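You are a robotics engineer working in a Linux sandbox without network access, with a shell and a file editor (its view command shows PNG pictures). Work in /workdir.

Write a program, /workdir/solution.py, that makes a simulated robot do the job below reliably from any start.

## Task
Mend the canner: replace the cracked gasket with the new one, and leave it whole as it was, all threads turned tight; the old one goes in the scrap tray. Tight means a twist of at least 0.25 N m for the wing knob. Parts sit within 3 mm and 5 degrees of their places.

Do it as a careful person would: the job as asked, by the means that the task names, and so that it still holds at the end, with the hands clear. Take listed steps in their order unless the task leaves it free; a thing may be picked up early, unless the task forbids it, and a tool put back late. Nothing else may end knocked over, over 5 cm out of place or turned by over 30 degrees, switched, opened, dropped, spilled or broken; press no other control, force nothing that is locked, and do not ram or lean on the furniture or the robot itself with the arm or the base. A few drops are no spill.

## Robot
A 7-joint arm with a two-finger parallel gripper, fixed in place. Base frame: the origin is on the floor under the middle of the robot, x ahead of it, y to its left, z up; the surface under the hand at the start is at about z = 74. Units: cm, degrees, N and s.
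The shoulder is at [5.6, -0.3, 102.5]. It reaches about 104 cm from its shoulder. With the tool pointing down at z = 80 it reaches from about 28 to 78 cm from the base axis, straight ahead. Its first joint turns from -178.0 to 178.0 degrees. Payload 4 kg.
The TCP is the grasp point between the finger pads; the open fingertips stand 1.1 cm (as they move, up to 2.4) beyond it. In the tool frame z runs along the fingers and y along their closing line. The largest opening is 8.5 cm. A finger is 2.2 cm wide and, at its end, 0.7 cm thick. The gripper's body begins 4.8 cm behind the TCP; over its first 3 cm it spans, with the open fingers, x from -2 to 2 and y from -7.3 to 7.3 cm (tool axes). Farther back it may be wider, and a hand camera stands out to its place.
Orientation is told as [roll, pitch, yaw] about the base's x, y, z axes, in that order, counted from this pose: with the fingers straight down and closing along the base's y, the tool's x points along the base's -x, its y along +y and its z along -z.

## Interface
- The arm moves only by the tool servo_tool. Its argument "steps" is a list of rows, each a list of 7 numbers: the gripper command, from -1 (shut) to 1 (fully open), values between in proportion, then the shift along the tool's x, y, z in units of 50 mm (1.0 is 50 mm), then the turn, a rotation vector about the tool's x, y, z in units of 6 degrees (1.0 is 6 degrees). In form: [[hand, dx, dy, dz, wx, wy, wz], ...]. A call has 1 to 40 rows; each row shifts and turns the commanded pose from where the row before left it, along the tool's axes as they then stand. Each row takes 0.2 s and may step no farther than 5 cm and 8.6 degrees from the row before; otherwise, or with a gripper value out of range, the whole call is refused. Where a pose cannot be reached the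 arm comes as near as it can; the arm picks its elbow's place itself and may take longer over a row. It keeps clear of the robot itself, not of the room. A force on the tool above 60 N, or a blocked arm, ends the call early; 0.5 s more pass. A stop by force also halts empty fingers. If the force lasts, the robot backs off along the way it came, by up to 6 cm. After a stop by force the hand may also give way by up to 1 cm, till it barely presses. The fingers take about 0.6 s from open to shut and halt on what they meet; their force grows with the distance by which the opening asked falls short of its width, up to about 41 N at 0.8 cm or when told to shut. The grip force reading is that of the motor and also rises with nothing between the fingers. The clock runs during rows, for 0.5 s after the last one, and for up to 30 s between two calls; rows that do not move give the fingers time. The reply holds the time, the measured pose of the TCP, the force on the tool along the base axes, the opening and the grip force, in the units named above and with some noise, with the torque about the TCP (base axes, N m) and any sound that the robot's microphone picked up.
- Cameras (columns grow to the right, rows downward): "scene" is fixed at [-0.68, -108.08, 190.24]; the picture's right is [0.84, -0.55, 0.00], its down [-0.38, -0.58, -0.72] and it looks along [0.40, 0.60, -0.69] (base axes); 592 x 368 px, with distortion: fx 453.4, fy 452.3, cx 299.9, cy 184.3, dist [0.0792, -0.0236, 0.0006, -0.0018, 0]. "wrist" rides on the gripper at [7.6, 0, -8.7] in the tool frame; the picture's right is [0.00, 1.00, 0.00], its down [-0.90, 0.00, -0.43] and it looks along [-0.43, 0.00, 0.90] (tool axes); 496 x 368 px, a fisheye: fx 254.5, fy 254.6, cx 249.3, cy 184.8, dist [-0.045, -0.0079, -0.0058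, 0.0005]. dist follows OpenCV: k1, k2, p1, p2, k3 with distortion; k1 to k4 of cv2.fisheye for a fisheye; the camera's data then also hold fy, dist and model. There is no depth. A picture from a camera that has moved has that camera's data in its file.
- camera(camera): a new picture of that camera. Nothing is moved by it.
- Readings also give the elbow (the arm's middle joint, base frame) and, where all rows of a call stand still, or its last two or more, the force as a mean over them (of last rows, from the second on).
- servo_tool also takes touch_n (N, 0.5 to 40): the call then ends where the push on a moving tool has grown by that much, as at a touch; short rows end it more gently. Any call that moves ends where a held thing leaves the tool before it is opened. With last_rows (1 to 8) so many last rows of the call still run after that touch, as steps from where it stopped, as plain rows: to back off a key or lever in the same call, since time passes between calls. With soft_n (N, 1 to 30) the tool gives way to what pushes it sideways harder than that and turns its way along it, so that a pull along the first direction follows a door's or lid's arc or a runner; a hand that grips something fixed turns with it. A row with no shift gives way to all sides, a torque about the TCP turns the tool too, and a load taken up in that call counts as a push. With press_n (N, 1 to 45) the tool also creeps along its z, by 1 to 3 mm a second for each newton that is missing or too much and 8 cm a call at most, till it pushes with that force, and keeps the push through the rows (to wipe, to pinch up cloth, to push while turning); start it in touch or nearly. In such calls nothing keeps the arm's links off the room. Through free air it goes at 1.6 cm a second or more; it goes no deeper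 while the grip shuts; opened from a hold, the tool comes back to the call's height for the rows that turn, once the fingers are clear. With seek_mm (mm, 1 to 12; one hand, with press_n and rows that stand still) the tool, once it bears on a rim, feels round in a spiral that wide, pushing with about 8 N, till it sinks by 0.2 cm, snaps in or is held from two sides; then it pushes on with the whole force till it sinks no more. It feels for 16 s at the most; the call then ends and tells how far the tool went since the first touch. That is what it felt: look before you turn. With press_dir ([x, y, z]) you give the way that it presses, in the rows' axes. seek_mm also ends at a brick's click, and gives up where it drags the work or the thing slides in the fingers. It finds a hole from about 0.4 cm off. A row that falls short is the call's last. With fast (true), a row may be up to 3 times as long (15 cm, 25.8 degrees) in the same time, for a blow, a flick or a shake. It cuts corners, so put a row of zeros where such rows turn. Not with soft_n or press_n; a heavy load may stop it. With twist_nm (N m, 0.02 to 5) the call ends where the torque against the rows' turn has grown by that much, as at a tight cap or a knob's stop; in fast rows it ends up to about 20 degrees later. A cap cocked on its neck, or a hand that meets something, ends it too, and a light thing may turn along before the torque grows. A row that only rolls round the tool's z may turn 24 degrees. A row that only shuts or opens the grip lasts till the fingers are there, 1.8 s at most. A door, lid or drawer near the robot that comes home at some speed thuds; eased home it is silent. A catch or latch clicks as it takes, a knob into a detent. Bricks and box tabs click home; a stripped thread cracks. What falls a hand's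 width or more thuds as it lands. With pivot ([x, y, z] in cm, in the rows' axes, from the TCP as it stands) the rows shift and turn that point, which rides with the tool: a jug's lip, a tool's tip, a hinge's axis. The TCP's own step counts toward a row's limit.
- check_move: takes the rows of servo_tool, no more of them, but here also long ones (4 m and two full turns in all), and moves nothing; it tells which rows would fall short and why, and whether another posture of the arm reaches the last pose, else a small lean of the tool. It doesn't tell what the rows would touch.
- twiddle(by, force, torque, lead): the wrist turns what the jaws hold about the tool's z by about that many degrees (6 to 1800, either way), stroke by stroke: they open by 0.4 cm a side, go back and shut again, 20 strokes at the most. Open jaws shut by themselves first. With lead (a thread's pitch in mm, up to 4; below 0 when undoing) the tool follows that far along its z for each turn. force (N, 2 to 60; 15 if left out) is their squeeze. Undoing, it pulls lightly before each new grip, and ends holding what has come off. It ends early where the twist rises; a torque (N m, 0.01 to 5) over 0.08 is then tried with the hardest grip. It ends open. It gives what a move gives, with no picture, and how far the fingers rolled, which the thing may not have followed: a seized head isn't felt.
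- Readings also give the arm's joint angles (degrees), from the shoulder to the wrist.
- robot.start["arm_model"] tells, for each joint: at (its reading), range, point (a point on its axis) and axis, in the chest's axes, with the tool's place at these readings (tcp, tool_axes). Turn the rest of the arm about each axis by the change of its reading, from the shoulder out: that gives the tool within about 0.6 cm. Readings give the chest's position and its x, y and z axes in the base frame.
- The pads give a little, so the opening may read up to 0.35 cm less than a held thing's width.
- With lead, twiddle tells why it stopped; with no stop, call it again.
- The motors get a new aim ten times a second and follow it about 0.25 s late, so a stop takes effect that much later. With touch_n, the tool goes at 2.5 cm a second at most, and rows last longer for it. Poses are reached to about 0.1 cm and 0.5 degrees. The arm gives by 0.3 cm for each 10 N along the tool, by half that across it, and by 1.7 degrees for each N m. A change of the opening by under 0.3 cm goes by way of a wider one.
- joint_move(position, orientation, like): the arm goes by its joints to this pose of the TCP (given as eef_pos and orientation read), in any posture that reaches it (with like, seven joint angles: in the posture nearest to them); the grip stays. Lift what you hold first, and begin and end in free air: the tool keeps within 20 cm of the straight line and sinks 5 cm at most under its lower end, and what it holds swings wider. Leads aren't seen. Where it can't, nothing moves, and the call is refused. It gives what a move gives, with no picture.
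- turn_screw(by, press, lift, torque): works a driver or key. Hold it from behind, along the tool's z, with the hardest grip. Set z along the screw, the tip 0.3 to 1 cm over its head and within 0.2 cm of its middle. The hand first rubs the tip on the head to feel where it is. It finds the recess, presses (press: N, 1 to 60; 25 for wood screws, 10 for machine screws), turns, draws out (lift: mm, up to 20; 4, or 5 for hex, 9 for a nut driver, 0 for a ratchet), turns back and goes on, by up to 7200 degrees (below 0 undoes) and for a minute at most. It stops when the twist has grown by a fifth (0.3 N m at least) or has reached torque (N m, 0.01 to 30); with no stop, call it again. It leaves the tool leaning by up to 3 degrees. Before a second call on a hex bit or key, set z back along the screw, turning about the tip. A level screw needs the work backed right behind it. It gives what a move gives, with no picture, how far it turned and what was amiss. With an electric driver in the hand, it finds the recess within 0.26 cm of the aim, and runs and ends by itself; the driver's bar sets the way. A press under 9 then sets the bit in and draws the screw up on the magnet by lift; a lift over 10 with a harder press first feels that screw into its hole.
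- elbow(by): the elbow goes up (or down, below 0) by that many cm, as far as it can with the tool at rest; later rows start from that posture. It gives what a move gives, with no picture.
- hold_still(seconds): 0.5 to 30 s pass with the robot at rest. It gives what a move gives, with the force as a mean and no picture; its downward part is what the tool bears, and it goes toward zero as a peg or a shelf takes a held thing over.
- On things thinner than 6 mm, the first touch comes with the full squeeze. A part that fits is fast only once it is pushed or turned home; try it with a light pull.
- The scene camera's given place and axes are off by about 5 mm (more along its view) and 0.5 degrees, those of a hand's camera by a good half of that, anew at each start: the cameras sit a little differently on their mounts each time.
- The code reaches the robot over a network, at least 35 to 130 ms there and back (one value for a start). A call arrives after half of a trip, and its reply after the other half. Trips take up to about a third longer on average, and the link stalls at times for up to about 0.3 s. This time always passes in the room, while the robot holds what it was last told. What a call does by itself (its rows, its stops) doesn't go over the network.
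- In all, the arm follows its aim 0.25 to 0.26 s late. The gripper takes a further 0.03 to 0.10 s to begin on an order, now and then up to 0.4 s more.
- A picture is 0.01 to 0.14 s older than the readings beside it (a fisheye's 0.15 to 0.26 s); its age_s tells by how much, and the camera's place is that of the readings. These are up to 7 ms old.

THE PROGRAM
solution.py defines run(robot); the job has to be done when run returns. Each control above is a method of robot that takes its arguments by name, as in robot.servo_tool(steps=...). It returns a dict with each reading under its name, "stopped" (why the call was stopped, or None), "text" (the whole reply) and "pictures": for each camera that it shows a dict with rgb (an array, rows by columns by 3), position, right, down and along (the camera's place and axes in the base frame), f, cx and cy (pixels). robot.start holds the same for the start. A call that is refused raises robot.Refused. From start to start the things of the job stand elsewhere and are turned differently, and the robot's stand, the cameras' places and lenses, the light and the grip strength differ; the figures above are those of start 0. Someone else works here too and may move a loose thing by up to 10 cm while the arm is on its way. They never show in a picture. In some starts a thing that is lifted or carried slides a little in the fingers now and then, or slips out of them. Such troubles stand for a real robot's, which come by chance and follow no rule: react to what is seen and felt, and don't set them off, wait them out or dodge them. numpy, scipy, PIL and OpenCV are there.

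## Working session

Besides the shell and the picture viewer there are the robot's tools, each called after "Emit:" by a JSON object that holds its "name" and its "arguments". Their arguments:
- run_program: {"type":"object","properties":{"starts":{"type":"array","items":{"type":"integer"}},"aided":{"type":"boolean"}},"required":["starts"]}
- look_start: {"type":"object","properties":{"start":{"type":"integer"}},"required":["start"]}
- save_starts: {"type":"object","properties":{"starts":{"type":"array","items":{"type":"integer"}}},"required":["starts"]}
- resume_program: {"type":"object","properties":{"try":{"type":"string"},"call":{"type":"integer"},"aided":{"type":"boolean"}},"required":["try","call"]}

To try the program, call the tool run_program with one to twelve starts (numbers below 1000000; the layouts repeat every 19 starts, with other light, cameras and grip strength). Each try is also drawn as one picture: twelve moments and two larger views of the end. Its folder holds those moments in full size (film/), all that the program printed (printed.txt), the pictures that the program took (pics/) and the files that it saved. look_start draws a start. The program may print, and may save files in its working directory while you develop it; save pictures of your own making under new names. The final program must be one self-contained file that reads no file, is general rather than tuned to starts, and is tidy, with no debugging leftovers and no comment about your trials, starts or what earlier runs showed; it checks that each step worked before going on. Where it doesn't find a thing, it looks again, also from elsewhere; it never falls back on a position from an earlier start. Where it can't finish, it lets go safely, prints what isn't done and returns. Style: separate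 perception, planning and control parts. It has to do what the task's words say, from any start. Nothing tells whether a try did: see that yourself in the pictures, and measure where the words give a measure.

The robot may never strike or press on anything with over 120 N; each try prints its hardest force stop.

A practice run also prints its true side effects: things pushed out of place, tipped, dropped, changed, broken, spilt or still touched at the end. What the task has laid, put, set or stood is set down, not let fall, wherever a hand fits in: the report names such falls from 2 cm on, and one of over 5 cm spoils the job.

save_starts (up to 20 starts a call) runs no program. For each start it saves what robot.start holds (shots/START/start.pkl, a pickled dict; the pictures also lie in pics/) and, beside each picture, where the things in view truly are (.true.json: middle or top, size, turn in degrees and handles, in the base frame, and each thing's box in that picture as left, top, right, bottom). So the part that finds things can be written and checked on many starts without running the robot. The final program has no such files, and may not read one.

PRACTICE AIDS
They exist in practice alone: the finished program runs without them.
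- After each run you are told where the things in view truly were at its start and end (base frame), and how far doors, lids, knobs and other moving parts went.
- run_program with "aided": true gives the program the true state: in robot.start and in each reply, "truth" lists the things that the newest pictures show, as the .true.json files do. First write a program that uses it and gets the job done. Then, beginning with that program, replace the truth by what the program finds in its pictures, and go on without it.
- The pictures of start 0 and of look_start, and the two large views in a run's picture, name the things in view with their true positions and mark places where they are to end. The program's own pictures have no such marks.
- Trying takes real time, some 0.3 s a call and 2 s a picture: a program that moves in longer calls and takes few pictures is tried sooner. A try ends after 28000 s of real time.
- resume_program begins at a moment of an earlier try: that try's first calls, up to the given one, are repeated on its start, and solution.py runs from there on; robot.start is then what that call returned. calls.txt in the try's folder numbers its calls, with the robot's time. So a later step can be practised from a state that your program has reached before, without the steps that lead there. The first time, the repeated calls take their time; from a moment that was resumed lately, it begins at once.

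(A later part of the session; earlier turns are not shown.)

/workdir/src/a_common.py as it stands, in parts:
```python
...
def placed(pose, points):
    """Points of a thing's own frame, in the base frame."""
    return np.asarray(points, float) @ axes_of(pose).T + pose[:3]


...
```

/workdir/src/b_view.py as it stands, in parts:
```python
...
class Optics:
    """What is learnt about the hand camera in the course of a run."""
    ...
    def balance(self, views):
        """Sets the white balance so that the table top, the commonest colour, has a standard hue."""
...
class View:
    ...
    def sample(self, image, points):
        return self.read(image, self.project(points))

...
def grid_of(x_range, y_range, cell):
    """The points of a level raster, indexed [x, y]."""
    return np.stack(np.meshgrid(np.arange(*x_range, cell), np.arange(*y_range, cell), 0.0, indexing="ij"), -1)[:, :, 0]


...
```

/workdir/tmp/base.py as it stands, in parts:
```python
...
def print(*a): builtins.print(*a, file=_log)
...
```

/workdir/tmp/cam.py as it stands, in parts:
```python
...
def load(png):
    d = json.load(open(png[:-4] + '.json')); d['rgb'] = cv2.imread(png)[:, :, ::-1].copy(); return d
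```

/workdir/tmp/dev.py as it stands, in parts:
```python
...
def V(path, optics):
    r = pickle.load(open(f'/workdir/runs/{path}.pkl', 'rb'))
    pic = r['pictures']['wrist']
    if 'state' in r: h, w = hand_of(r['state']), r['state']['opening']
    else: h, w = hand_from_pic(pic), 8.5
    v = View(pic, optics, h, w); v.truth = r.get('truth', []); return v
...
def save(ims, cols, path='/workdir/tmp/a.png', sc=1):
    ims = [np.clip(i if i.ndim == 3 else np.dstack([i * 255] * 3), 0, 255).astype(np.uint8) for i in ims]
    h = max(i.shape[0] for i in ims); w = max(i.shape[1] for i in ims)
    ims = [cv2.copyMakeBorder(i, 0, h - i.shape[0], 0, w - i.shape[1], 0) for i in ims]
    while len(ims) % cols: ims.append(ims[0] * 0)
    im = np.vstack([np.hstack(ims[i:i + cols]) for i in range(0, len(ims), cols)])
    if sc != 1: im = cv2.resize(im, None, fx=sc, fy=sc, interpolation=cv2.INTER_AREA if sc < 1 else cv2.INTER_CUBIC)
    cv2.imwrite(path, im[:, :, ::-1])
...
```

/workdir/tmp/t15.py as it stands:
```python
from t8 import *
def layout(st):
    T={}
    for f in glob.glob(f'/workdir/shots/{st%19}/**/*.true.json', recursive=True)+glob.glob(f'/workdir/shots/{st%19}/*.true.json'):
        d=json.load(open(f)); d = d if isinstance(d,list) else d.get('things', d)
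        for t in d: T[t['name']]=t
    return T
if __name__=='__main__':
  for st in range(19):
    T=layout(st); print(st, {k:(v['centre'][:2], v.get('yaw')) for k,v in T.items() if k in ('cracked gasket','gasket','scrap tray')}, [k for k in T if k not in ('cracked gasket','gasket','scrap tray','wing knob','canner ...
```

View /workdir/tmp/a.png

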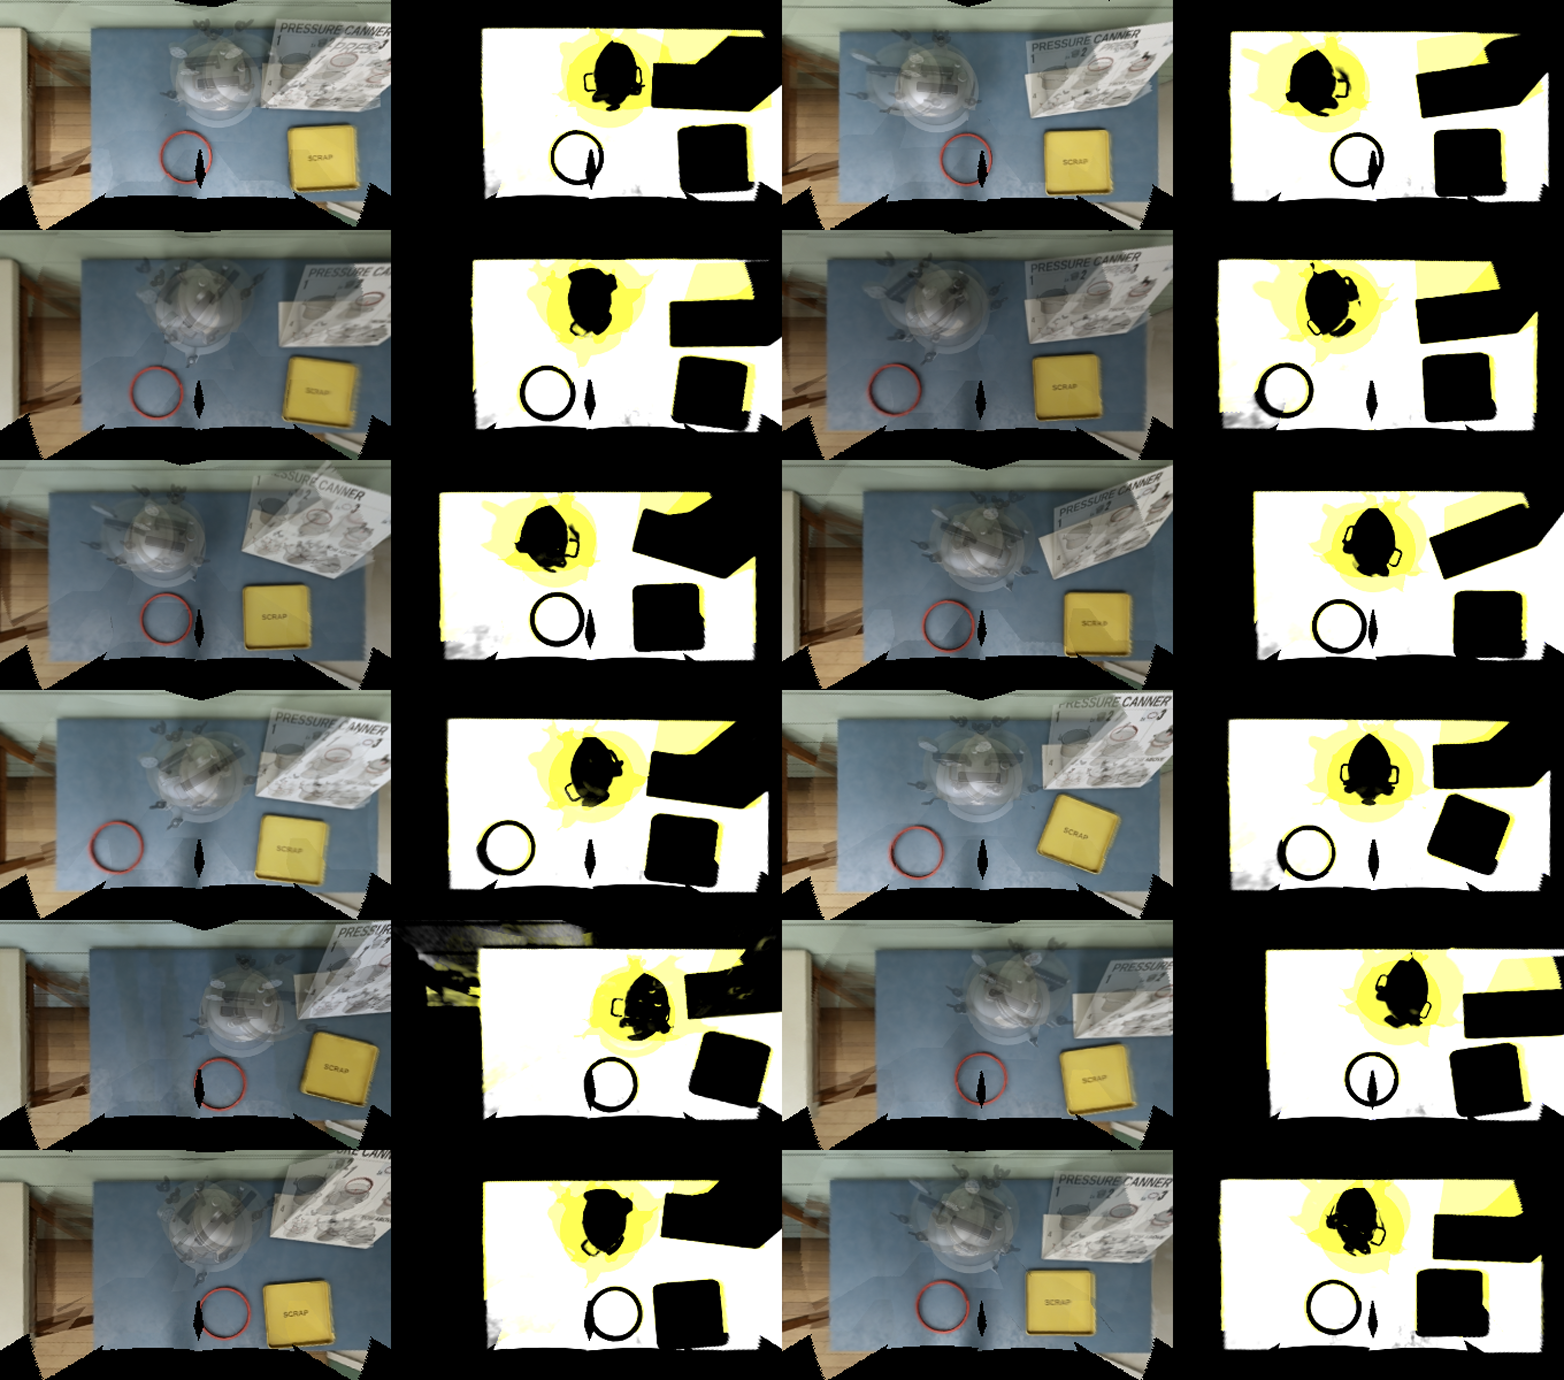

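```bash
cd /workdir/tmp; python3 - <<'EOF'
from t15 import *
for st in range(19):
    s=pickle.load(open(f'/workdir/shots/{st}/start.pkl','rb')); T=layout(st)
    print(st, s['chest position'], s['eef_pos'], T['gasket']['centre'][2], T['cracked gasket']['centre'][2], T['gasket']['size'], T['canner pot']['size'], T['canner lid']['size'], T['wing knob']['yaw']-T['canner lid']['yaw'], T['canner scrap']['size'])
print(s['arm_model']); print(s.keys())
EOF
cut -c1-230 ../runs/015_start3/log.txt | head -70
```

```text
0 [-0.0, -0.02, 102.48] [24.09, -28.92, 112.8] 74.6 88.1 [22.6, 22.6, 1.2] [28.8, 26.6, 16.6] [26.2, 26.7, 8.5] 0.0 [26.2, 26.2]
1 [0.0, 0.01, 102.5] [37.08, -6.21, 115.6] 74.6 88.1 [22.6, 22.6, 1.2] [28.8, 26.6, 16.6] [26.2, 26.7, 8.5] 0.0 [26.2, 26.2]
2 [0.0, -0.01, 102.46] [37.38, -27.96, 119.02] 74.6 88.1 [22.6, 22.6, 1.2] [28.8, 26.6, 16.6] [26.2, 26.7, 8.5] 0.0 [26.2, 26.2]
3 [-0.01, -0.01, 102.46] [36.45, 9.43, 119.27] 74.6 88.1 [22.6, 22.6, 1.2] [28.8, 26.6, 16.6] [26.2, 26.7, 8.5] 0.0 [26.2, 26.2]
4 [0.01, 0.01, 102.48] [43.2, -15.77, 112.8] 74.6 88.1 [22.6, 22.6, 1.2] [28.8, 26.6, 16.6] [26.2, 26.7, 8.5] 0.0 [26.2, 26.2]
5 [-0.0, 0.0, 102.47] [34.83, 14.23, 121.4] 74.6 88.1 [22.6, 22.6, 1.2] [28.8, 26.6, 16.6] [26.2, 26.7, 8.5] 0.0 [26.2, 26.2]
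6 [-0.0, 0.01, 102.48] [37.11, -26.28, 112.82] 74.6 88.1 [22.6, 22.6, 1.2] [28.8, 26.6, 16.6] [26.2, 26.7, 8.5] 0.0 [26.2, 26.2]
7 [-0.01, 0.0, 102.48] [36.59, 27.84, 117.61] 74.6 88.1 [22.6, 22.6, 1.2] [28.8, 26.6, 16.6] [26.2, 26.7, 8.5] 0.0 [26.2, 26.2]
8 [-0.01, -0.01, 102.48] [43.46, 4.47, 115.24] 74.6 88.1 [22.6, 22.6, 1.2] [28.8, 26.6, 16.6] [26.2, 26.7, 8.5] 0.0 [26.2, 26.2]
9 [-0.01, 0.02, 102.48] [37.6, 1.86, 121.57] 74.6 88.1 [22.6, 22.6, 1.2] [28.8, 26.6, 16.6] [26.2, 26.7, 8.5] 0.0 [26.2, 26.2]
10 [-0.01, 0.0, 102.48] [36.54, 9.11, 120.84] 74.6 88.1 [22.6, 22.6, 1.2] [28.8, 26.6, 16.6] [26.2, 26.7, 8.5] 0.0 [26.2, 26.2]
11 [-0.0, -0.01, 102.47] [27.03, -26.16, 120.07] 74.6 88.1 [22.6, 22.6, 1.2] [28.8, 26.6, 16.6] [26.2, 26.7, 8.5] 0.0 [26.2, 26.2]
12 [-0.0, 0.02, 102.48] [39.54, 23.52, 118.17] 74.6 88.1 [22.6, 22.6, 1.2] [28.8, 26.6, 16.6] [26.2, 26.7, 8.5] 0.0 [26.2, 26.2]
13 [0.01, 0.01, 102.49] [20.09, -31.79, 112.81] 74.6 88.1 [22.6, 22.6, 1.2] [28.8, 26.6, 16.6] [26.2, 26.7, 8.5] 0.0 [26.2, 26.2]
14 [0.01, -0.01, 102.48] [42.68, 15.94, 118.56] 74.6 88.1 [22.6, 22.6, 1.2] [28.8, 26.6, 16.6] [26.2, 26.7, 8.5] 0.0 [26.2, 26.2]
15 [0.0, 0.01, 102.47] [33.43, 17.27, 117.29] 74.6 88.1 [22.6, 22.6, 1.2] [28.8, 26.6, 16.6] [26.2, 26.7, 8.5] 0.0 [26.2, 26.2]
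16 [-0.0, 0.0, 102.47] [38.54, 25.05, 114.93] 74.6 88.1 [22.6, 22.6, 1.2] [28.8, 26.6, 16.6] [26.2, 26.7, 8.5] 0.0 [26.2, 26.2]
17 [0.01, 0.01, 102.5] [37.59, -2.44, 112.77] 74.6 88.1 [22.6, 22.6, 1.2] [28.8, 26.6, 16.6] [26.2, 26.7, 8.5] 0.0 [26.2, 26.2]
18 [0.01, 0.0, 102.47] [37.22, -5.72, 116.47] 74.6 88.1 [22.6, 22.6, 1.2] [28.8, 26.6, 16.6] [26.2, 26.7, 8.5] 0.0 [26.2, 26.2]
{'at': [-124.27, -25.9, -72.6, 82.77, -25.48, 103.95, -133.07], 'range': [[-175.0, 175.0], [-126.0, 126.0], [-175.0, 175.0], [2.0, 145.0], [-175.0, 175.0], [-117.0, 117.0], [-175.0, 175.0]], 'point': [[6.0, 0.0, -12.84], [5.56, 0.3, 0.0], [10.2, 8.25, 18.93], [15.84, 16.19, 37.59], [30.13, 1.78, 42.38], [37.16, -5.72, 44.95], [37.2, -5.72, 28.21]], 'axis': [[0.0, 0.0, 1.0], [0.8264, -0.5631, 0.0], [-0.2459, -0.3609, -0.8996], [0.7306, 0.5409, -0.4168], [-0.6629, 0.7083, -0.2427], [0.73, 0.6834, 0.0006], [-0.0015, 0.0008, 1.0]], 'slides': [False, False, False, False, False, False, False], 'tcp': [37.22, -5.73, 14.0], 'tool_axes': [[-1.0, -0.0007, -0.0015], [-0.0007, 1.0, -0.0008], [0.0015, -0.0008, -1.0]]}
dict_keys(['stopped', 'text', 'clock', 'eef_pos', 'orientation', 'wrist_force', 'ft_torque', 'opening', 'finger_force', 'joint angles', 'elbow', 'chest position', 'chest axes', 'pictures', 'arm_model'])
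1 servo t=492.6 p=[44.42,-6.77,96.45] o=[0.1,0.0,153.1] F=[0.2,0.9,-0.3] T=[-0.02,0.02,0.01] w=3.83 g=0.0
2 servo t=493.3 p=[44.43,-6.81,95.86] o=[0.3,0.0,153.0] F=[0.2,-0.6,0.7] T=[0.02,0.02,-0.02] w=3.83 g=0.0
3 servo t=494.1 p=[44.5,-6.86,95.97] o=[0.3,0.0,153.0] F=[-0.2,-0.3,0.2] T=[-0.01,0.04,0.01] w=3.83 g=0.0
4 servo t=495.5 p=[44.42,-6.85,92.13] o=[0.3,0.0,153.0] F=[0.0,-0.3,0.8] T=[-0.01,0.01,-0.03] w=3.83 g=0.0
5 servo t=496.4 p=[44.43,-6.84,92.16] o=[0.3,0.0,153.0] F=[1.6,0.9,0.6] mF=[-0.04,0.32,0.2] T=[-0.06,0.05,0.0] w=2.38 g=31.7
6 servo twist_nm=0.15 stopped=stopped in row 2: the torque grew by the amount asked; the commanded p t=497.3 p=[44.43,-6.84,92.16] o=[0.3,0.0,152.2] F=[1.0,1.3,-0.2] T=[0.06,-0.07,-0.15] w=2.38 g=32.1
      knob [44.4, -6.8, 90.9] -28.0 0 [89.5, 92.3] pot [58.6, -7.5, 82.3] -38.0
stopped in row 2: the torque grew by the amount asked; the commanded pose is now the measured one
7 hold_ seconds=0.5 t=498.4 p=[44.43,-6.84,92.16] o=[0.4,0.0,152.4] F=[-0.3,-0.5,0.9] mF=[-0.02,0.18,0.23] T=[0.05,-0.07,-0.09] w=2.38 g=31.4
8 servo twist_nm=0.25 stopped=stopped in row 4: the torque grew by the amount asked; the commanded p t=500.0 p=[44.42,-6.85,92.15] o=[0.3,-0.1,142.0] F=[-0.4,0.9,-0.1] T=[0.05,0.0,-0.12] w=2.38 g=31.7
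      knob [44.4, -6.8, 90.9] -37.0 0 [89.5, 92.3] pot [58.6, -7.5, 82.3] -38.0
stopped in row 4: the torque grew by the amount asked; the commanded pose is now the measured one
9 hold_ seconds=0.5 t=501.0 p=[44.42,-6.85,92.15] o=[0.3,-0.1,142.2] F=[-0.5,0.0,-0.6] mF=[-0.11,-0.19,0.04] T=[0.0,0.03,-0.06] w=2.38 g=31.8
10 servo twist_nm=0.35 stopped=stopped in row 8: the torque grew by the amount asked; the commanded p t=503.5 p=[44.38,-6.81,92.15] o=[0.4,0.0,119.0] F=[-1.1,-0.2,0.0] T=[0.01,0.02,-0.09] w=2.24 g=31.9
      knob [44.4, -6.8, 90.9] -37.0 0 [89.5, 92.3] pot [58.6, -7.5, 82.3] -38.0
stopped in row 8: the torque grew by the amount asked; the commanded pose is now the measured one
11 hold_ seconds=0.5 t=504.6 p=[44.38,-6.82,92.15] o=[0.3,-0.1,119.1] F=[-1.4,1.1,-0.4] mF=[-0.4,1.19,0.19] T=[-0.01,-0.03,-0.08] w=2.24 g=31.5
12 servo twist_nm=0.45 stopped=stopped in row 3: the torque grew by the amount asked; the commanded p t=505.5 p=[44.42,-6.9,92.15] o=[0.3,-0.1,117.3] F=[0.9,0.2,0.1] T=[0.01,0.01,0.08] w=2.24 g=31.6
      knob [44.4, -6.8, 90.9] -38.0 0 [89.5, 92.3] pot [58.6, -7.5, 82.3] -38.0
stopped in row 3: the torque grew by the amount asked; the commanded pose is now the measured one
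13 hold_ seconds=0.5 t=506.6 p=[44.42,-6.9,92.15] o=[0.4,-0.1,117.3] F=[0.9,-1.9,0.6] mF=[0.85,-1.32,0.03] T=[-0.03,0.0,0.09] w=2.24 g=31.8
14 servo t=507.6 p=[44.41,-6.87,92.12] o=[0.4,-0.1,117.1] F=[-0.8,-0.2,-0.1] mF=[0.28,-0.55,-0.2] T=[0.0,-0.03,-0.02] w=3.85 g=0.0
15 servo t=508.4 p=[44.33,-6.76,95.59] o=[-0.1,-0.1,117.1] F=[-0.7,0.1,0.9] T=[0.0,-0.05,0.03] w=3.85 g=0.1
      knob [44.4, -6.8, 90.9] -38.0 0 [89.5, 92.3] pot [58.6, -7.5, 82.3] -38.0
16 servo t=509.4 p=[44.44,-6.76,95.55] o=[-0.1,0.0,141.7] F=[-0.1,-0.7,-0.8] T=[0.0,-0.04,0.01] w=3.85 g=0.1
17 camer camera=wrist 
18 servo t=511.6 p=[44.41,-6.93,92.28] o=[-0.2,-0.2,141.7] F=[2.4,1.5,0.2] mF=[0.73,0.77,-0.23] T=[0.06,0.01,0.02] w=2.39 g=32.3
19 servo t=515.4 p=[44.22,-6.89,92.38] o=[-0.1,0.2,-22.1] F=[-5.1,1.1,3.1] T=[0.1,-0.05,-0.05] w=2.39 g=32.0
      knob [44.3, -6.9, 91.0] 159.0 0 [89.6, 92.4] pot [58.5, -7.5, 82.3] -38.0
      q [-50.0, 79.6, -117.5, 106.3, 70.7, 112.8, 95.1] [340.0, -80.0]
20 servo t=521.5 p=[44.46,-6.78,95.54] o=[-0.3,0.0,1.4] F=[-0.5,-0.5,0.1] T=[-0.02,0.01,-0.04] w=3.81 g=0.1
      knob [44.3, -6.9, 91.0] 159.0 0 [89.6, 92.4] pot [58.5, -7.5, 82.3] -38.0
      q [43.6, 48.7, 97.5, 106.1, -48.2, 84.6, -115.1] [80.0, -340.0]
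21 camer camera=wrist 
22 servo t=523.7 p=[44.35,-6.88,92.34] o=[-0.1,-0.2,1.6] F=[-0.8,-2.6,-0.2] mF=[-0.03,-1.27,-0.32] T=[0.0,0.01,0.0] w=2.2 g=31.7
23 servo t=528.5 p=[44.34,-6.98,92.47] o=[0.1,0.0,-22.1] F=[-5.7,-0.2,0.2] T=[-0.1,0.04,-0.04] w=2.2 g=31.5
      knob [44.3, -7.0, 91.2] 135.0 0 [89.8, 92.6] pot [58.5, -7.6, 82.3] -38.0
      q [-57.8, 59.5, -96.4, 106.1, 59.0, 87.1, 108.7] [340.0, -80.0]
24 servo t=534.8 p=[44.41,-6.84,95.63] o=[-0.1,0.0,1.5] F=[-0.5,0.9,0.3] T=[0.0,-0.01,0.0] w=3.86 g=0.1
      knob [44.3, -7.0, 91.2] 135.0 0 [89.8, 92.6] pot [58.5, -7.6, 82.3] -38.0
      q [42.1, 54.9, 103.8, 106.0, -52.6, 91.6, -109.6] [80.0, -340.0]
25 camer camera=wrist 
26 servo t=537.1 p=[44.34,-6.96,92.68] o=[0.1,0.1,1.5] F=[-0.2,-2.5,0.0] mF=[0.12,-1.18,0.21] T=[0.03,0.0,-0.03] w=2.36 g=31.8
27 servo t=541.9 p=[44.34,-6.96,92.81] o=[-0.1,-0.3,-22.3] F=[-3.4,-0.7,4.0] T=[-0.11,0.03,-0.05] w=2.36 g=32.0
      knob [44.3, -7.0, 91.3] 123.0 0 [89.9, 92.7] pot [58.5, -7.6, 82.3] -38.0
      q [-58.4, 55.2, -92.7, 106.0, 56.1, 83.1, 111.3] [340.0, -80.0]
28 servo t=548.7 p=[44.28,-6.95,95.81] o=[-0.1,0.2,1.7] F=[-0.2,0.2,-0.2] T=[0.0,-0.01,0.02] w=3.84 g=0.1
      knob [44.3, -7.0, 91.3] 123.0 0 [89.9, 92.7] pot [58.5, -7.6, 82.3] -38.0
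      q [41.5, 56.9, 106.1, 105.8, -53.6, 94.2, -107.7] [80.0, -340.0]
29 camer camera=wrist 
30 servo t=550.8 p=[44.4,-6.91,94.86] o=[0.0,-0.6,1.7] F=[-4.7,8.5,48.7] mF=[-4.16,6.77,47.41] T=[0.01,0.08,-0.08] w=3.68 g=30.9
31 servo stopped=stopped in row 5: the held thing left the tool; the commanded pose is  t=552.5 p=[45.53,-6.96,95.11] o=[-1.9,-1.1,82.3] F=[-3.2,-1.1,8.3] T=[0.15,0.31,0.02] w=0.01 g=25.3
      knob [44.3, -7.0, 91.3] -147.0 0 [89.9, 92.7] pot [58.5, -7.5, 82.3] -38.0
      q [27.7, 22.4, 52.6, 106.0, -22.1, 60.3, -64.0] [160.0, -330.0]
32 servo t=555.6 p=[45.59,-6.94,98.08] o=[0.0,-2.0,1.6] F=[1.0,0.3,-0.5] T=[-0.01,0.04,0.01] w=3.8 g=0.0
      knob [44.3, -7.0, 91.3] -148.0 0 [89.9, 92.7] pot [58.5, -7.5, 82.3] -38.0
      q [43.7, 46.0, 98.2, 103.1, -47.3, 85.8, -117.0] [70.0, -340.0]
33 camer camera=wrist 
34 servo t=558.1 p=[44.74,-6.97,93.75] o=[-0.4,0.1,1.9] F=[0.0,2.8,9.1] mF=[0.02,2.37,5.22] T=[0.06,-0.01,0.02] w=0.61 g=30.4
35 servo t=562.9 p=[45.2,-6.94,93.82] o=[-0.4,-1.1,-22.6] F=[6.5,-1.3,6.7] T=[-0.05,-0.29,-0.05] w=0.61 g=30.8
      knob [44.8, -6.8, 91.5] 156.0 0 [90.1, 92.9] pot [59.0, -7.5, 82.3] -38.0
      q [-57.1, 57.4, -96.0, 104.2, 58.2, 87.4, 109.3] [340.0, -80.0]
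36 servo t=569.4 p=[44.77,-6.88,96.67] o=[-0.7,0.3,1.7] F=[-0.7,0.2,0.1] T=[0.0,-0.02,0.01] w=3.8 g=0.0
      knob [44.8, -6.8, 91.5] 156.0 0 [90.1, 92.9] pot [59.0, -7.5, 82.3] -38.0
      q [42.2, 55.3, 105.1, 104.1, -52.1, 93.4, -110.3] [80.0, -340.0]
37 camer camera=wrist 
38 servo t=571.6 p=[44.45,-6.82,93.16] o=[-0.4,0.4,1.9] F=[-0.8,2.8,0.3] mF=[-0.35,1.29,0.53] T=[0.07,0.0,-0.02] w=2.3 g=32.2
39 servo t=576.4 p=[44.44,-6.84,93.33] o=[-0.6,-0.2,-22.0] F=[-8.2,0.2,3.3] T=[-0.02,0.21,-0.06] w=2.21 g=32.1
      knob [44.8, -7.0, 91.6] 135.0 0 [90.2, 93.0] pot [59.0, -7.6, 82.3] -38.0
      q [-57.1, 58.9, -97.1, 105.2, 58.6, 88.6, 108.5] [340.0, -80.0]
```

```bash
cd /workdir; sed -n '/^def run/,$p' runs/016_start5/solution.py; cut -c1-250 runs/016_start5/log.txt | sed -n '1,200p' | awk 'NR<32 || (NR>85 && NR<130)'
```

```text
def run(robot):
    a = Arm(robot); O = gw(6.4)
    a.go([45, -5, 115], 180, grip=-1); r = a.look()
    c = flat(truth(r, 'cracked gasket')[0]['centre']); yaw = truth(r, 'canner pot')[0]['yaw']
    for rr in (12.0, 10.75, 10.25, 9.75, 9.25, 8.5):
        p = c + rr * u(yaw - 90); y = pick_yaw(yaw, 180, 90, 270, p)
        a.go(p + 96.5 * Z, y); a.settle(p + 96.5 * Z, y, tries=1)
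        a.go(p + 91.3 * Z, step=0.3, touch_n=2); print('   PROBE', rr, np.linalg.norm((a.p - c)[:2]), a.p[2])
        a.go(p + 96.5 * Z)
    st = c + 13.4 * u(yaw + 210)
    y = pick_yaw(yaw, 180, 30, 210, st)
    a.go(st + 100 * Z, y, grip=O); a.go(st + 96 * Z); a.settle(st + 96 * Z, y); a.look(name='a')
    a.go(st + 92.4 * Z, step=0.7); a.settle(st + 92.4 * Z, y, tries=1); a.look(name='b')
    a.send(hrow(-1) + rrow(-1, 72, 9)); pk(a.last, st)
    a.hand(O)
    y0 = az(st) + 90
    y = pick_yaw(near(a.last, st)['yaw'], 180, 0, 180, st); a.send(roll(a, y - a.yaw)); a.look(name='c')
    a.send(hrow(-1) + rrow(-1, y0 + 180 - y) + hrow(-1) + hrow(O) + zrow(O, 0.08, 1) + rrow(O, -180)); pk(a.last, st); q7(a)
    for i in range(4):
        a.send((hrow(-1) + rrow(-1, 180, 22.5) + hrow(O) + zrow(O, 0.075, 1) + rrow(O, -180, 22.5)) * 2); pk(a.last, st); q7(a)
        a.look(name=f'd{i}')
    a.send(rrow(O, 180))
    for i in range(14):
        a.send(hrow(-1) + rrow(-1, -180, 22.5), twist_nm=0.15); pk(a.last, st)
        if a.last['stopped']: break
        a.send(hrow(O) + zrow(O, -0.075, 1) + rrow(O, 180, 22.5))
    a.send(rrow(-1, -90, 5), twist_nm=0.45); pk(a.last, st); a.look(name='e')
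    a.hand(O); a.go(st + 100 * Z); pk(a.last, st)
1 servo t=5.2 p=[44.95,-4.99,115.04] o=[-0.1,-0.1,179.9] F=[0.3,-0.5,0.9] T=[0.02,0.0,-0.02] w=0.0 g=22.0
2 camer camera=wrist 
3 servo t=8.0 p=[50.52,1.12,96.66] o=[0.1,0.0,92.9] F=[0.2,0.3,0.6] T=[-0.03,0.01,0.02] w=0.0 g=21.6
4 servo t=8.8 p=[50.54,1.31,96.54] o=[0.0,0.0,93.0] F=[0.0,-0.4,0.0] T=[0.01,0.05,-0.01] w=0.0 g=22.6
5 servo touch_n=2 stopped=stopped in row 17: the force on the tool changed by as much as was ask t=12.7 p=[50.73,1.11,91.97] o=[0.1,0.0,93.0] F=[0.1,0.0,0.8] T=[-0.01,0.0,0.0] w=0.0 g=21.6
   PROBE 12.0 11.896259916461144 91.97
6 servo t=13.7 p=[50.81,0.93,96.71] o=[-0.1,0.0,93.0] F=[0.5,0.1,1.0] T=[0.04,0.02,-0.01] w=0.0 g=22.3
7 servo t=14.4 p=[51.92,1.23,96.73] o=[0.1,-0.1,93.0] F=[0.4,0.4,-0.4] T=[-0.02,-0.04,0.02] w=0.0 g=22.1
8 servo t=15.2 p=[51.85,1.33,96.49] o=[0.0,-0.1,93.0] F=[-0.8,0.2,0.5] T=[0.02,-0.02,0.0] w=0.0 g=21.3
9 servo touch_n=2 stopped=stopped in row 17: the force on the tool changed by as much as was ask t=19.1 p=[51.69,1.51,91.97] o=[0.1,-0.1,93.0] F=[0.2,0.6,-0.3] T=[-0.01,-0.03,0.0] w=0.0 g=21.8
   PROBE 10.75 10.916968443666038 91.97
10 servo t=20.1 p=[51.92,1.12,96.55] o=[-0.2,0.0,92.9] F=[-0.5,0.8,0.1] T=[0.02,-0.02,0.0] w=0.0 g=21.8
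11 servo t=20.9 p=[52.53,1.24,96.58] o=[-0.1,0.0,92.9] F=[-0.1,0.3,0.4] T=[-0.02,0.0,-0.02] w=0.0 g=21.6
12 servo t=21.6 p=[52.27,1.35,96.4] o=[-0.1,0.0,92.9] F=[0.9,0.8,-0.1] T=[0.0,0.0,0.01] w=0.0 g=22.2
13 servo touch_n=2 stopped=stopped in row 17: the force on the tool changed by as much as was ask t=25.5 p=[52.48,1.29,92.07] o=[-0.1,0.0,92.9] F=[-1.5,-0.7,0.1] T=[-0.01,0.04,0.0] w=0.0 g=22.1
   PROBE 10.25 10.138367718720804 92.07
14 servo t=26.5 p=[52.54,1.35,96.6] o=[-0.2,0.0,92.9] F=[0.4,-0.5,-0.4] T=[0.05,-0.02,-0.02] w=0.0 g=22.1
15 servo t=27.3 p=[53.07,1.44,96.51] o=[-0.1,0.0,92.9] F=[-0.4,0.1,-0.7] T=[0.03,-0.05,-0.02] w=0.0 g=21.6
16 servo t=28.1 p=[52.78,1.41,96.51] o=[-0.1,0.0,92.9] F=[-0.6,0.1,1.0] T=[-0.04,-0.01,0.0] w=0.0 g=21.8
17 servo touch_n=2 stopped=stopped in row 16: the force on the tool changed by as much as was ask t=31.8 p=[52.83,1.34,92.42] o=[-0.1,0.0,92.9] F=[0.6,0.0,0.0] T=[0.02,0.0,-0.01] w=0.0 g=21.8
   PROBE 9.75 9.786035969686605 92.42
18 servo t=32.8 p=[52.74,1.43,96.55] o=[-0.2,0.0,92.9] F=[0.1,0.0,-0.8] T=[0.02,-0.01,0.02] w=0.0 g=22.3
19 servo t=33.6 p=[53.33,1.52,96.55] o=[-0.1,0.0,92.9] F=[-0.4,-0.2,-0.5] T=[-0.02,0.01,0.02] w=0.0 g=22.1
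20 servo t=34.4 p=[53.35,1.36,96.44] o=[-0.1,-0.1,92.9] F=[-0.1,0.6,-0.1] T=[0.01,0.0,-0.03] w=0.0 g=21.2
21 servo touch_n=2 stopped=stopped in row 15: the force on the tool changed by as much as was ask t=37.9 p=[53.45,1.41,92.84] o=[-0.1,0.0,92.9] F=[-0.2,0.7,0.2] T=[-0.02,0.02,0.01] w=0.0 g=21.9
   PROBE 9.25 9.163110825478428 92.84
22 servo t=38.9 p=[53.28,1.46,96.45] o=[-0.2,0.0,93.0] F=[0.3,-0.8,-0.7] T=[-0.01,0.0,0.03] w=0.0 g=22.4
23 servo t=39.6 p=[53.95,1.55,96.49] o=[-0.1,0.0,92.9] F=[-0.1,0.5,0.8] T=[-0.04,0.0,0.02] w=0.0 g=22.0
24 servo t=40.5 p=[54.14,1.34,96.5] o=[-0.1,0.0,93.0] F=[-0.1,0.5,-0.2] T=[0.01,0.03,-0.01] w=0.0 g=22.2
25 servo touch_n=2 stopped=stopped in row 14: the force on the tool changed by as much as was ask t=43.8 p=[54.0,1.37,93.05] o=[-0.1,0.0,92.9] F=[-0.5,1.5,0.3] T=[0.01,-0.01,-0.01] w=0.0 g=22.1
   PROBE 8.5 8.616315918070788 93.05
62 servo twist_nm=0.15 t=168.0 p=[55.31,13.19,92.6] o=[0.0,-0.1,105.2] F=[0.8,0.5,0.7] T=[0.06,-0.16,-0.02] w=2.21 g=30.6
      knob [55.3, 13.2, 91.1] 83.0 0 [89.7, 92.5] pot [64.1, 2.0, 82.3] -87.0
63 servo t=171.7 p=[55.33,13.17,92.56] o=[-0.1,0.0,-74.6] F=[-0.6,0.7,0.5] T=[0.01,-0.04,0.03] w=6.41 g=0.1
64 servo twist_nm=0.15 stopped=stopped in row 9: the torque grew by the amount asked; the commanded p t=175.1 p=[55.32,13.18,92.47] o=[0.1,-0.3,128.1] F=[0.9,-0.3,0.4] T=[-0.14,0.01,-0.25] w=2.24 g=31.2
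      knob [55.3, 13.2, 91.0] -76.0 0 [89.6, 92.4] pot [64.1, 2.0, 82.3] -87.0
65 servo twist_nm=0.45 stopped=stopped in row 4: the torque grew by the amount asked; the commanded p t=177.2 p=[55.33,13.15,92.47] o=[0.0,-0.5,112.2] F=[-0.2,0.7,-0.2] T=[0.03,-0.04,0.08] w=2.24 g=30.5
      knob [55.3, 13.2, 91.0] -87.0 0 [89.6, 92.4] pot [64.1, 2.0, 82.3] -87.0
66 camer camera=wrist 
67 servo t=178.4 p=[55.33,13.13,92.46] o=[0.0,-0.4,112.3] F=[0.3,-0.1,0.0] mF=[0.13,0.0,0.23] T=[-0.01,0.0,-0.06] w=6.39 g=0.0
68 servo t=179.6 p=[55.42,13.27,100.04] o=[-0.1,0.0,112.2] F=[0.1,0.7,-0.4] T=[0.01,-0.01,0.0] w=6.39 g=0.1
      knob [55.3, 13.2, 91.0] -87.0 0 [89.6, 92.4] pot [64.1, 2.0, 82.3] -87.0
```

```bash
cd /workdir; sed -n '/^def hrow/,/^def run/p' runs/016_start5/solution.py; cut -c1-200 runs/016_start5/log.txt | sed -n '32,75p'; grep -n "t0\|def \|press_n\|seek" runs/014_start3/solution.py | tail -20; cut -c1-220 runs/014_start3/log.txt | sed -n '1,42p'
```

```text
def hrow(g): return [[g, 0, 0, 0, 0, 0, 0]]
def zrow(g, dz, n): return [[g, 0, 0, -dz / n / 5, 0, 0, 0]] * n
def rrow(g, deg, per=24):
    n = int(np.ceil(abs(deg) / per))
    return [[g, 0, 0, 0, 0, 0, -deg / n / 6]] * n
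def q7(a): print('      q', a.last['joint angles'], a.last["elbow"])
def run(robot):
26 servo t=44.6 p=[54.34,1.46,96.47] o=[0.2,0.1,93.0] F=[-0.1,1.2,-0.8] T=[-0.03,0.05,0.02] w=0.0 g=22.1
27 servo t=45.9 p=[55.48,13.15,99.99] o=[0.1,0.1,93.3] F=[0.3,0.0,0.3] T=[-0.02,-0.02,-0.01] w=6.44 g=0.1
28 servo t=46.7 p=[55.53,13.17,95.92] o=[0.2,-0.1,93.2] F=[-0.4,0.1,-0.4] T=[0.01,0.0,-0.01] w=6.44 g=0.0
29 servo t=47.5 p=[55.34,13.17,96.04] o=[0.1,-0.1,93.3] F=[0.8,-0.4,-0.3] T=[0.02,-0.04,0.01] w=6.44 g=0.0
30 camer camera=wrist 
31 servo t=49.3 p=[55.35,13.06,92.42] o=[0.2,-0.1,93.3] F=[0.6,0.0,-0.1] T=[0.04,0.01,0.01] w=6.44 g=0.1
32 servo t=50.1 p=[55.37,13.07,92.46] o=[0.1,-0.1,93.3] F=[0.1,0.0,0.0] T=[0.01,0.03,0.01] w=6.44 g=0.1
33 camer camera=wrist 
34 servo t=52.9 p=[55.36,13.16,92.5] o=[0.2,-0.1,165.2] F=[0.2,-0.9,2.1] T=[0.02,0.02,0.0] w=2.25 g=30.5
      knob [55.4, 13.2, 91.0] -39.0 0 [89.6, 92.4] pot [64.1, 2.0, 82.3] -87.0
35 servo t=53.9 p=[55.32,13.15,92.34] o=[0.2,-0.1,165.3] F=[0.0,0.1,-1.0] mF=[0.16,-0.12,0.46] T=[0.0,-0.02,0.04] w=6.41 g=0.0
36 servo t=54.8 p=[55.32,13.14,92.36] o=[0.0,-0.2,141.1] F=[-0.1,-0.4,0.0] T=[0.03,-0.02,0.01] w=6.41 g=0.0
37 camer camera=wrist 
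38 servo t=61.1 p=[55.32,13.23,92.54] o=[0.0,-0.1,105.0] F=[-0.4,-0.2,0.3] T=[0.0,0.02,0.0] w=6.45 g=0.2
      knob [55.3, 13.1, 91.1] 105.0 0 [89.7, 92.5] pot [64.1, 2.0, 82.3] -87.0
      q [48.9, 44.7, 63.1, 85.2, -40.5, 75.2, -57.0] [26.79, 21.77, 131.75]
39 servo t=73.7 p=[55.37,13.13,92.68] o=[0.3,0.1,105.1] F=[-0.6,0.5,0.1] T=[0.01,0.03,0.04] w=6.45 g=0.2
      knob [55.3, 13.1, 91.2] 95.0 0 [89.8, 92.6] pot [64.1, 2.0, 82.3] -87.0
      q [48.8, 44.8, 63.1, 84.7, -40.2, 75.6, -57.2] [26.37, 21.94, 132.03]
40 camer camera=wrist 
41 servo t=85.9 p=[55.26,13.19,92.86] o=[0.2,0.1,105.0] F=[-0.3,-0.3,0.0] T=[0.01,-0.02,0.04] w=6.37 g=0.0
      knob [55.3, 13.1, 91.4] 64.0 0 [90.0, 92.8] pot [64.1, 2.0, 82.3] -87.0
      q [49.2, 44.7, 63.7, 84.8, -40.4, 75.8, -57.1] [26.59, 22.1, 131.89]
42 camer camera=wrist 
43 servo t=98.7 p=[55.3,13.1,92.94] o=[0.4,0.1,105.1] F=[0.3,-0.6,0.7] T=[0.04,0.01,-0.01] w=6.44 g=0.0
      knob [55.3, 13.1, 91.5] 68.0 0 [90.1, 92.9] pot [64.1, 2.0, 82.3] -87.0
      q [48.9, 44.8, 63.6, 84.5, -40.3, 76.2, -57.1] [26.34, 22.2, 131.83]
44 camer camera=wrist 
45 servo t=111.3 p=[55.28,13.11,93.21] o=[0.1,-0.1,104.8] F=[-0.7,0.0,-0.5] T=[0.03,0.01,-0.01] w=6.39 g=0.0
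      knob [55.3, 13.1, 91.7] 68.0 0 [90.3, 93.1] pot [64.1, 2.0, 82.3] -87.0
      q [49.0, 44.4, 63.8, 84.7, -40.4, 76.1, -57.2] [26.19, 21.96, 132.16]
46 camer camera=wrist 
47 servo t=114.3 p=[55.23,13.08,93.16] o=[-0.2,0.2,-74.8] F=[0.4,0.3,-0.4] T=[-0.03,-0.02,-0.01] w=6.39 g=0.0
48 servo twist_nm=0.15 t=117.7 p=[55.27,13.12,93.07] o=[-0.1,0.0,105.3] F=[0.4,-1.3,0.5] T=[0.07,-0.03,-0.03] w=2.22 g=30.6
      knob [55.3, 13.1, 91.6] -97.0 0 [90.2, 93.0] pot [64.1, 2.0, 82.3] -87.0
49 servo t=121.2 p=[55.32,13.14,93.02] o=[0.0,-0.2,-74.8] F=[1.6,0.2,0.1] T=[-0.05,0.02,-0.01] w=6.42 g=0.0
50 servo twist_nm=0.15 t=124.7 p=[55.29,13.14,92.94] o=[0.0,0.1,104.9] F=[0.9,-4.9,0.6] T=[-0.05,0.08,-0.01] w=2.2 g=30.7
      knob [55.3, 13.1, 91.5] 83.0 0 [90.1, 92.9] pot [64.1, 2.0, 82.3] -87.0
51 servo t=129.1 p=[55.35,13.08,93.03] o=[-0.1,0.2,-74.8] F=[0.8,-1.3,0.0] T=[0.13,0.03,0.02] w=6.35 g=0.1
52 servo twist_nm=0.15 t=132.6 p=[55.29,13.1,92.96] o=[-0.1,0.0,104.7] F=[-1.3,-2.8,0.1] T=[0.01,-0.15,0.05] w=2.21 g=30.7
      knob [55.3, 13.1, 91.5] -98.0 0 [90.1, 92.9] pot [64.1, 2.0, 82.3] -87.0
53 servo t=136.4 p=[55.37,13.13,92.86] o=[-0.2,0.3,-74.6] F=[-0.9,0.1,-0.4] T=[-0.02,0.0,-0.04] w=6.39 g=0.0
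54 servo twist_nm=0.15 t=139.7 p=[55.3,13.2,92.81] o=[-0.1,0.0,105.2] F=[1.3,-0.1,-0.5] T=[0.14,-0.1,-0.02] w=2.2 g=30.7
      knob [55.3, 13.2, 91.4] 83.0 0 [90.0, 92.8] pot [64.1, 2.0, 82.3] -87.0
84:def show(r):
86:def gw(w): return w / 8.5 * 2 - 1
88:def near(r, p):
90:def pk(r, p):
92:def shifts(a, pts):
97:def roll(a, deg, per=24):
101:def orbit(ang, yaw, d, hx=1.1, hy=0.75):
112:def flat(p): return np.array([p[0], p[1], 0.0])
113:def pick_yaw(want, period, lo, hi, p):
117:def spin(a, kp, y, ang, z, turns, d=1.55, per=12):
121:def knob_off(a, k, park, tag, probe):
153:def park_knob(a, kp, park, tag):
164:def knob_on(a, kp, ky, st, off, tag, seek=False, finish=True):
176:    if seek:
177:        a.send([[-1, 0, 0, 0, 0, 0, 0]] * 2, press_n=8, seek_mm=5); pk(a.last, st); print(a.last['text'])
179:        a.send(roll(a, -60, 15), press_n=4); pk(a.last, st)
184:def run(robot):
189:    for i, (kp, ky), st, off, seek in zip(range(3), K[::-1], S, ([0, 0, 0], [0.2, 0, 0], [0, 0.35, 0]), (False, False, False)):
191:        held = knob_on(a, kp, ky, st, np.array(off), f't{i}', seek)
194:            a.send([[-1, 0, 0, 0, 0, 0, 0]] * 2, press_n=8, seek_mm=5); pk(a.last, st); print(a.last['text'])
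1 servo t=376.7 p=[33.2,-25.81,104.02] o=[0.4,0.0,-91.8] F=[0.4,-1.3,0.5] T=[0.04,0.02,-0.02] w=3.85 g=0.1
2 servo t=378.6 p=[32.94,-25.88,81.02] o=[0.0,-0.1,-92.0] F=[0.1,-0.1,-0.1] T=[-0.01,0.03,-0.01] w=3.85 g=0.0
3 camer camera=wrist 
4 servo t=380.2 p=[32.98,-25.95,76.91] o=[0.1,-0.1,-92.0] F=[0.0,-0.3,0.8] T=[-0.01,0.01,-0.03] w=3.85 g=0.0
5 servo t=381.0 p=[32.96,-25.96,76.91] o=[0.1,-0.1,-92.0] F=[1.0,0.0,0.6] T=[-0.03,0.0,0.01] w=3.85 g=0.1
6 servo t=382.0 p=[32.96,-25.97,76.91] o=[0.1,-0.1,-92.0] F=[-0.2,-0.1,-0.6] mF=[-0.05,-0.02,0.1] T=[0.0,-0.03,-0.02] w=2.37 g=32.3
      knob [33.0, -25.9, 75.4] 88.0 0 [74.0, 76.8] pot [58.6, -7.5, 82.3] -38.0
7 servo t=383.2 p=[33.0,-25.88,81.37] o=[0.1,-0.1,-92.0] F=[-0.9,-0.3,0.2] T=[-0.02,0.02,0.0] w=2.37 g=32.0
8 camer camera=wrist 
      knob [33.0, -25.8, 79.9] 88.0 0 [78.5, 81.3] pot [58.6, -7.5, 82.3] -38.0
9 servo t=385.0 p=[32.93,-25.94,102.36] o=[0.2,-0.1,-92.0] F=[0.0,0.9,-0.4] T=[-0.01,0.03,0.01] w=2.37 g=31.7
10 servo t=387.0 p=[44.42,-6.92,102.32] o=[0.0,0.1,-39.8] F=[0.1,-1.0,-0.3] T=[0.0,0.01,0.02] w=2.37 g=31.8
11 servo t=387.9 p=[44.35,-6.69,96.2] o=[0.1,0.1,-39.9] F=[0.1,0.1,-0.5] T=[0.02,0.01,0.04] w=2.37 g=31.6
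12 servo t=388.7 p=[44.43,-6.89,96.11] o=[0.1,0.1,-39.9] F=[0.6,-0.6,-0.9] T=[-0.02,-0.02,0.01] w=2.37 g=31.9
13 servo t=389.5 p=[44.5,-6.83,96.07] o=[0.1,0.1,-39.9] F=[0.1,0.7,0.8] T=[0.01,0.0,-0.01] w=2.37 g=32.2
14 servo t=390.3 p=[44.5,-6.84,95.98] o=[0.1,0.1,-39.9] F=[0.5,-0.2,0.1] T=[0.02,0.0,0.05] w=2.37 g=31.8
15 camer camera=wrist 
      knob [44.4, -6.8, 94.5] 140.0 0 [93.1, 95.9] pot [58.6, -7.5, 82.3] -38.0
16 servo t=391.5 p=[44.45,-6.85,94.2] o=[0.1,0.2,-39.9] F=[-0.1,-0.1,0.1] T=[-0.02,0.0,-0.03] w=2.37 g=31.6
17 servo t=392.3 p=[44.44,-6.82,94.1] o=[0.1,0.1,-39.9] F=[-0.6,0.4,-0.6] T=[0.0,0.05,0.01] w=2.37 g=31.4
18 servo t=393.1 p=[44.45,-6.83,94.01] o=[0.1,0.1,-39.9] F=[0.2,0.1,-0.1] T=[0.02,0.01,0.0] w=2.37 g=31.4
19 camer camera=wrist 
      knob [44.4, -6.8, 92.5] 140.0 0 [91.1, 93.9] pot [58.6, -7.5, 82.3] -38.0
20 servo touch_n=2.5 stopped=stopped in row 4: the force on the tool changed by as much as was aske t=394.6 p=[44.38,-6.81,93.44] o=[0.1,0.1,-39.9] F=[1.3,0.3,-1.0] T=[-0.04,0.01,0.01] w=2.37 g=31.4
      knob [44.4, -6.8, 91.9] 139.0 0 [90.5, 93.3] pot [58.6, -7.5, 82.3] -38.0
21 hold_ seconds=0.5 t=395.6 p=[44.38,-6.81,93.44] o=[0.1,0.1,-39.9] F=[0.1,-0.3,-0.5] mF=[-0.05,0.01,0.5] T=[0.01,-0.01,0.03] w=2.37 g=31.7
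22 servo press_n=4 t=397.8 p=[44.35,-6.81,93.41] o=[0.0,-0.1,-100.1] F=[-0.7,0.5,2.2] T=[0.01,0.0,-0.04] w=2.37 g=31.7
      knob [44.4, -6.8, 91.9] 79.0 0 [90.5, 93.3] pot [58.6, -7.5, 82.3] -38.0
23 servo press_n=4 t=399.9 p=[44.33,-6.79,93.37] o=[0.1,0.0,-160.0] F=[-0.8,-0.2,5.7] T=[0.0,0.04,0.01] w=2.37 g=31.5
      knob [44.4, -6.8, 91.9] 19.0 0 [90.5, 93.3] pot [58.6, -7.5, 82.3] -38.0
24 servo press_n=4 t=402.0 p=[44.34,-6.77,93.34] o=[0.0,-0.1,139.8] F=[-2.4,1.4,4.2] T=[0.0,0.07,0.02] w=2.37 g=32.3
      knob [44.4, -6.8, 91.8] -41.0 0 [90.4, 93.2] pot [58.6, -7.5, 82.3] -38.0
25 servo press_n=4 t=404.2 p=[44.37,-6.76,93.32] o=[0.0,-0.1,80.1] F=[-0.7,1.1,1.6] T=[0.01,0.04,-0.01] w=2.37 g=31.6
      knob [44.4, -6.8, 91.8] -101.0 0 [90.4, 93.2] pot [58.6, -7.5, 82.3] -38.0
26 servo press_n=4 t=406.3 p=[44.39,-6.79,93.3] o=[0.0,-0.1,19.6] F=[-1.0,-0.6,4.0] T=[0.02,0.06,0.02] w=2.37 g=32.0
      knob [44.4, -6.8, 91.8] -161.0 0 [90.4, 93.2] pot [58.6, -7.5, 82.3] -38.0
27 servo t=407.9 p=[44.39,-6.79,93.31] o=[0.0,-0.1,19.8] F=[2.1,-0.3,-11.0] mF=[1.69,-0.13,-10.83] T=[-0.01,-0.02,-0.03] w=2.37 g=31.5
      knob [44.4, -6.8, 91.8] -161.0 0 [90.4, 93.2] pot [58.6, -7.5, 82.3] -38.0
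28 servo t=409.0 p=[44.39,-6.79,93.3] o=[0.0,-0.1,19.8] F=[-0.5,0.5,-0.9] T=[-0.02,0.04,-0.01] w=2.37 g=32.2
HELD True
29 servo t=410.0 p=[44.47,-6.8,93.24] o=[0.0,-0.1,19.8] F=[-0.2,1.0,0.2] mF=[-0.48,-0.21,0.03] T=[-0.01,-0.01,0.0] w=3.59 g=0.1
      knob [44.4, -6.8, 91.8] -161.0 0 [90.4, 93.2] pot [58.6, -7.5, 82.3] -38.0
```

```bash
cd /workdir/tmp; cat > t17.py <<'EOF'
from dev import *
o = Optics(); o.balance([V('008_start22/s1', o), V('008_start22/s2', o)]); o.mount=np.array([0.12,0.18,0.34,-0.06,0.2,-0.12])
vs=[V(n,o) for n in ['009_start3/cal0','009_start3/cal1','009_start3/cal2','012_start3/k2a']]
lid=np.array([57.65,-8.65,88.7,-38,0,0])
ims=[]
for z in (4.5,6,7.5):
  for v in vs:
    g=grid_of((-16,16),(-16,16),0.08); P=placed(lid,g+z*UP)
    im=v.sample(v.map('rgb'),P).transpose(1,0,2)[::-1].copy()
    for k in range(-15,16,5):
        c=int((k+16)/0.08); im[c,::3]=(255,0,0); im[::3,c]=(255,0,0)
    ims.append(im)
save(ims,4)
EOF
python3 t17.py
```

```text
(no output)
```

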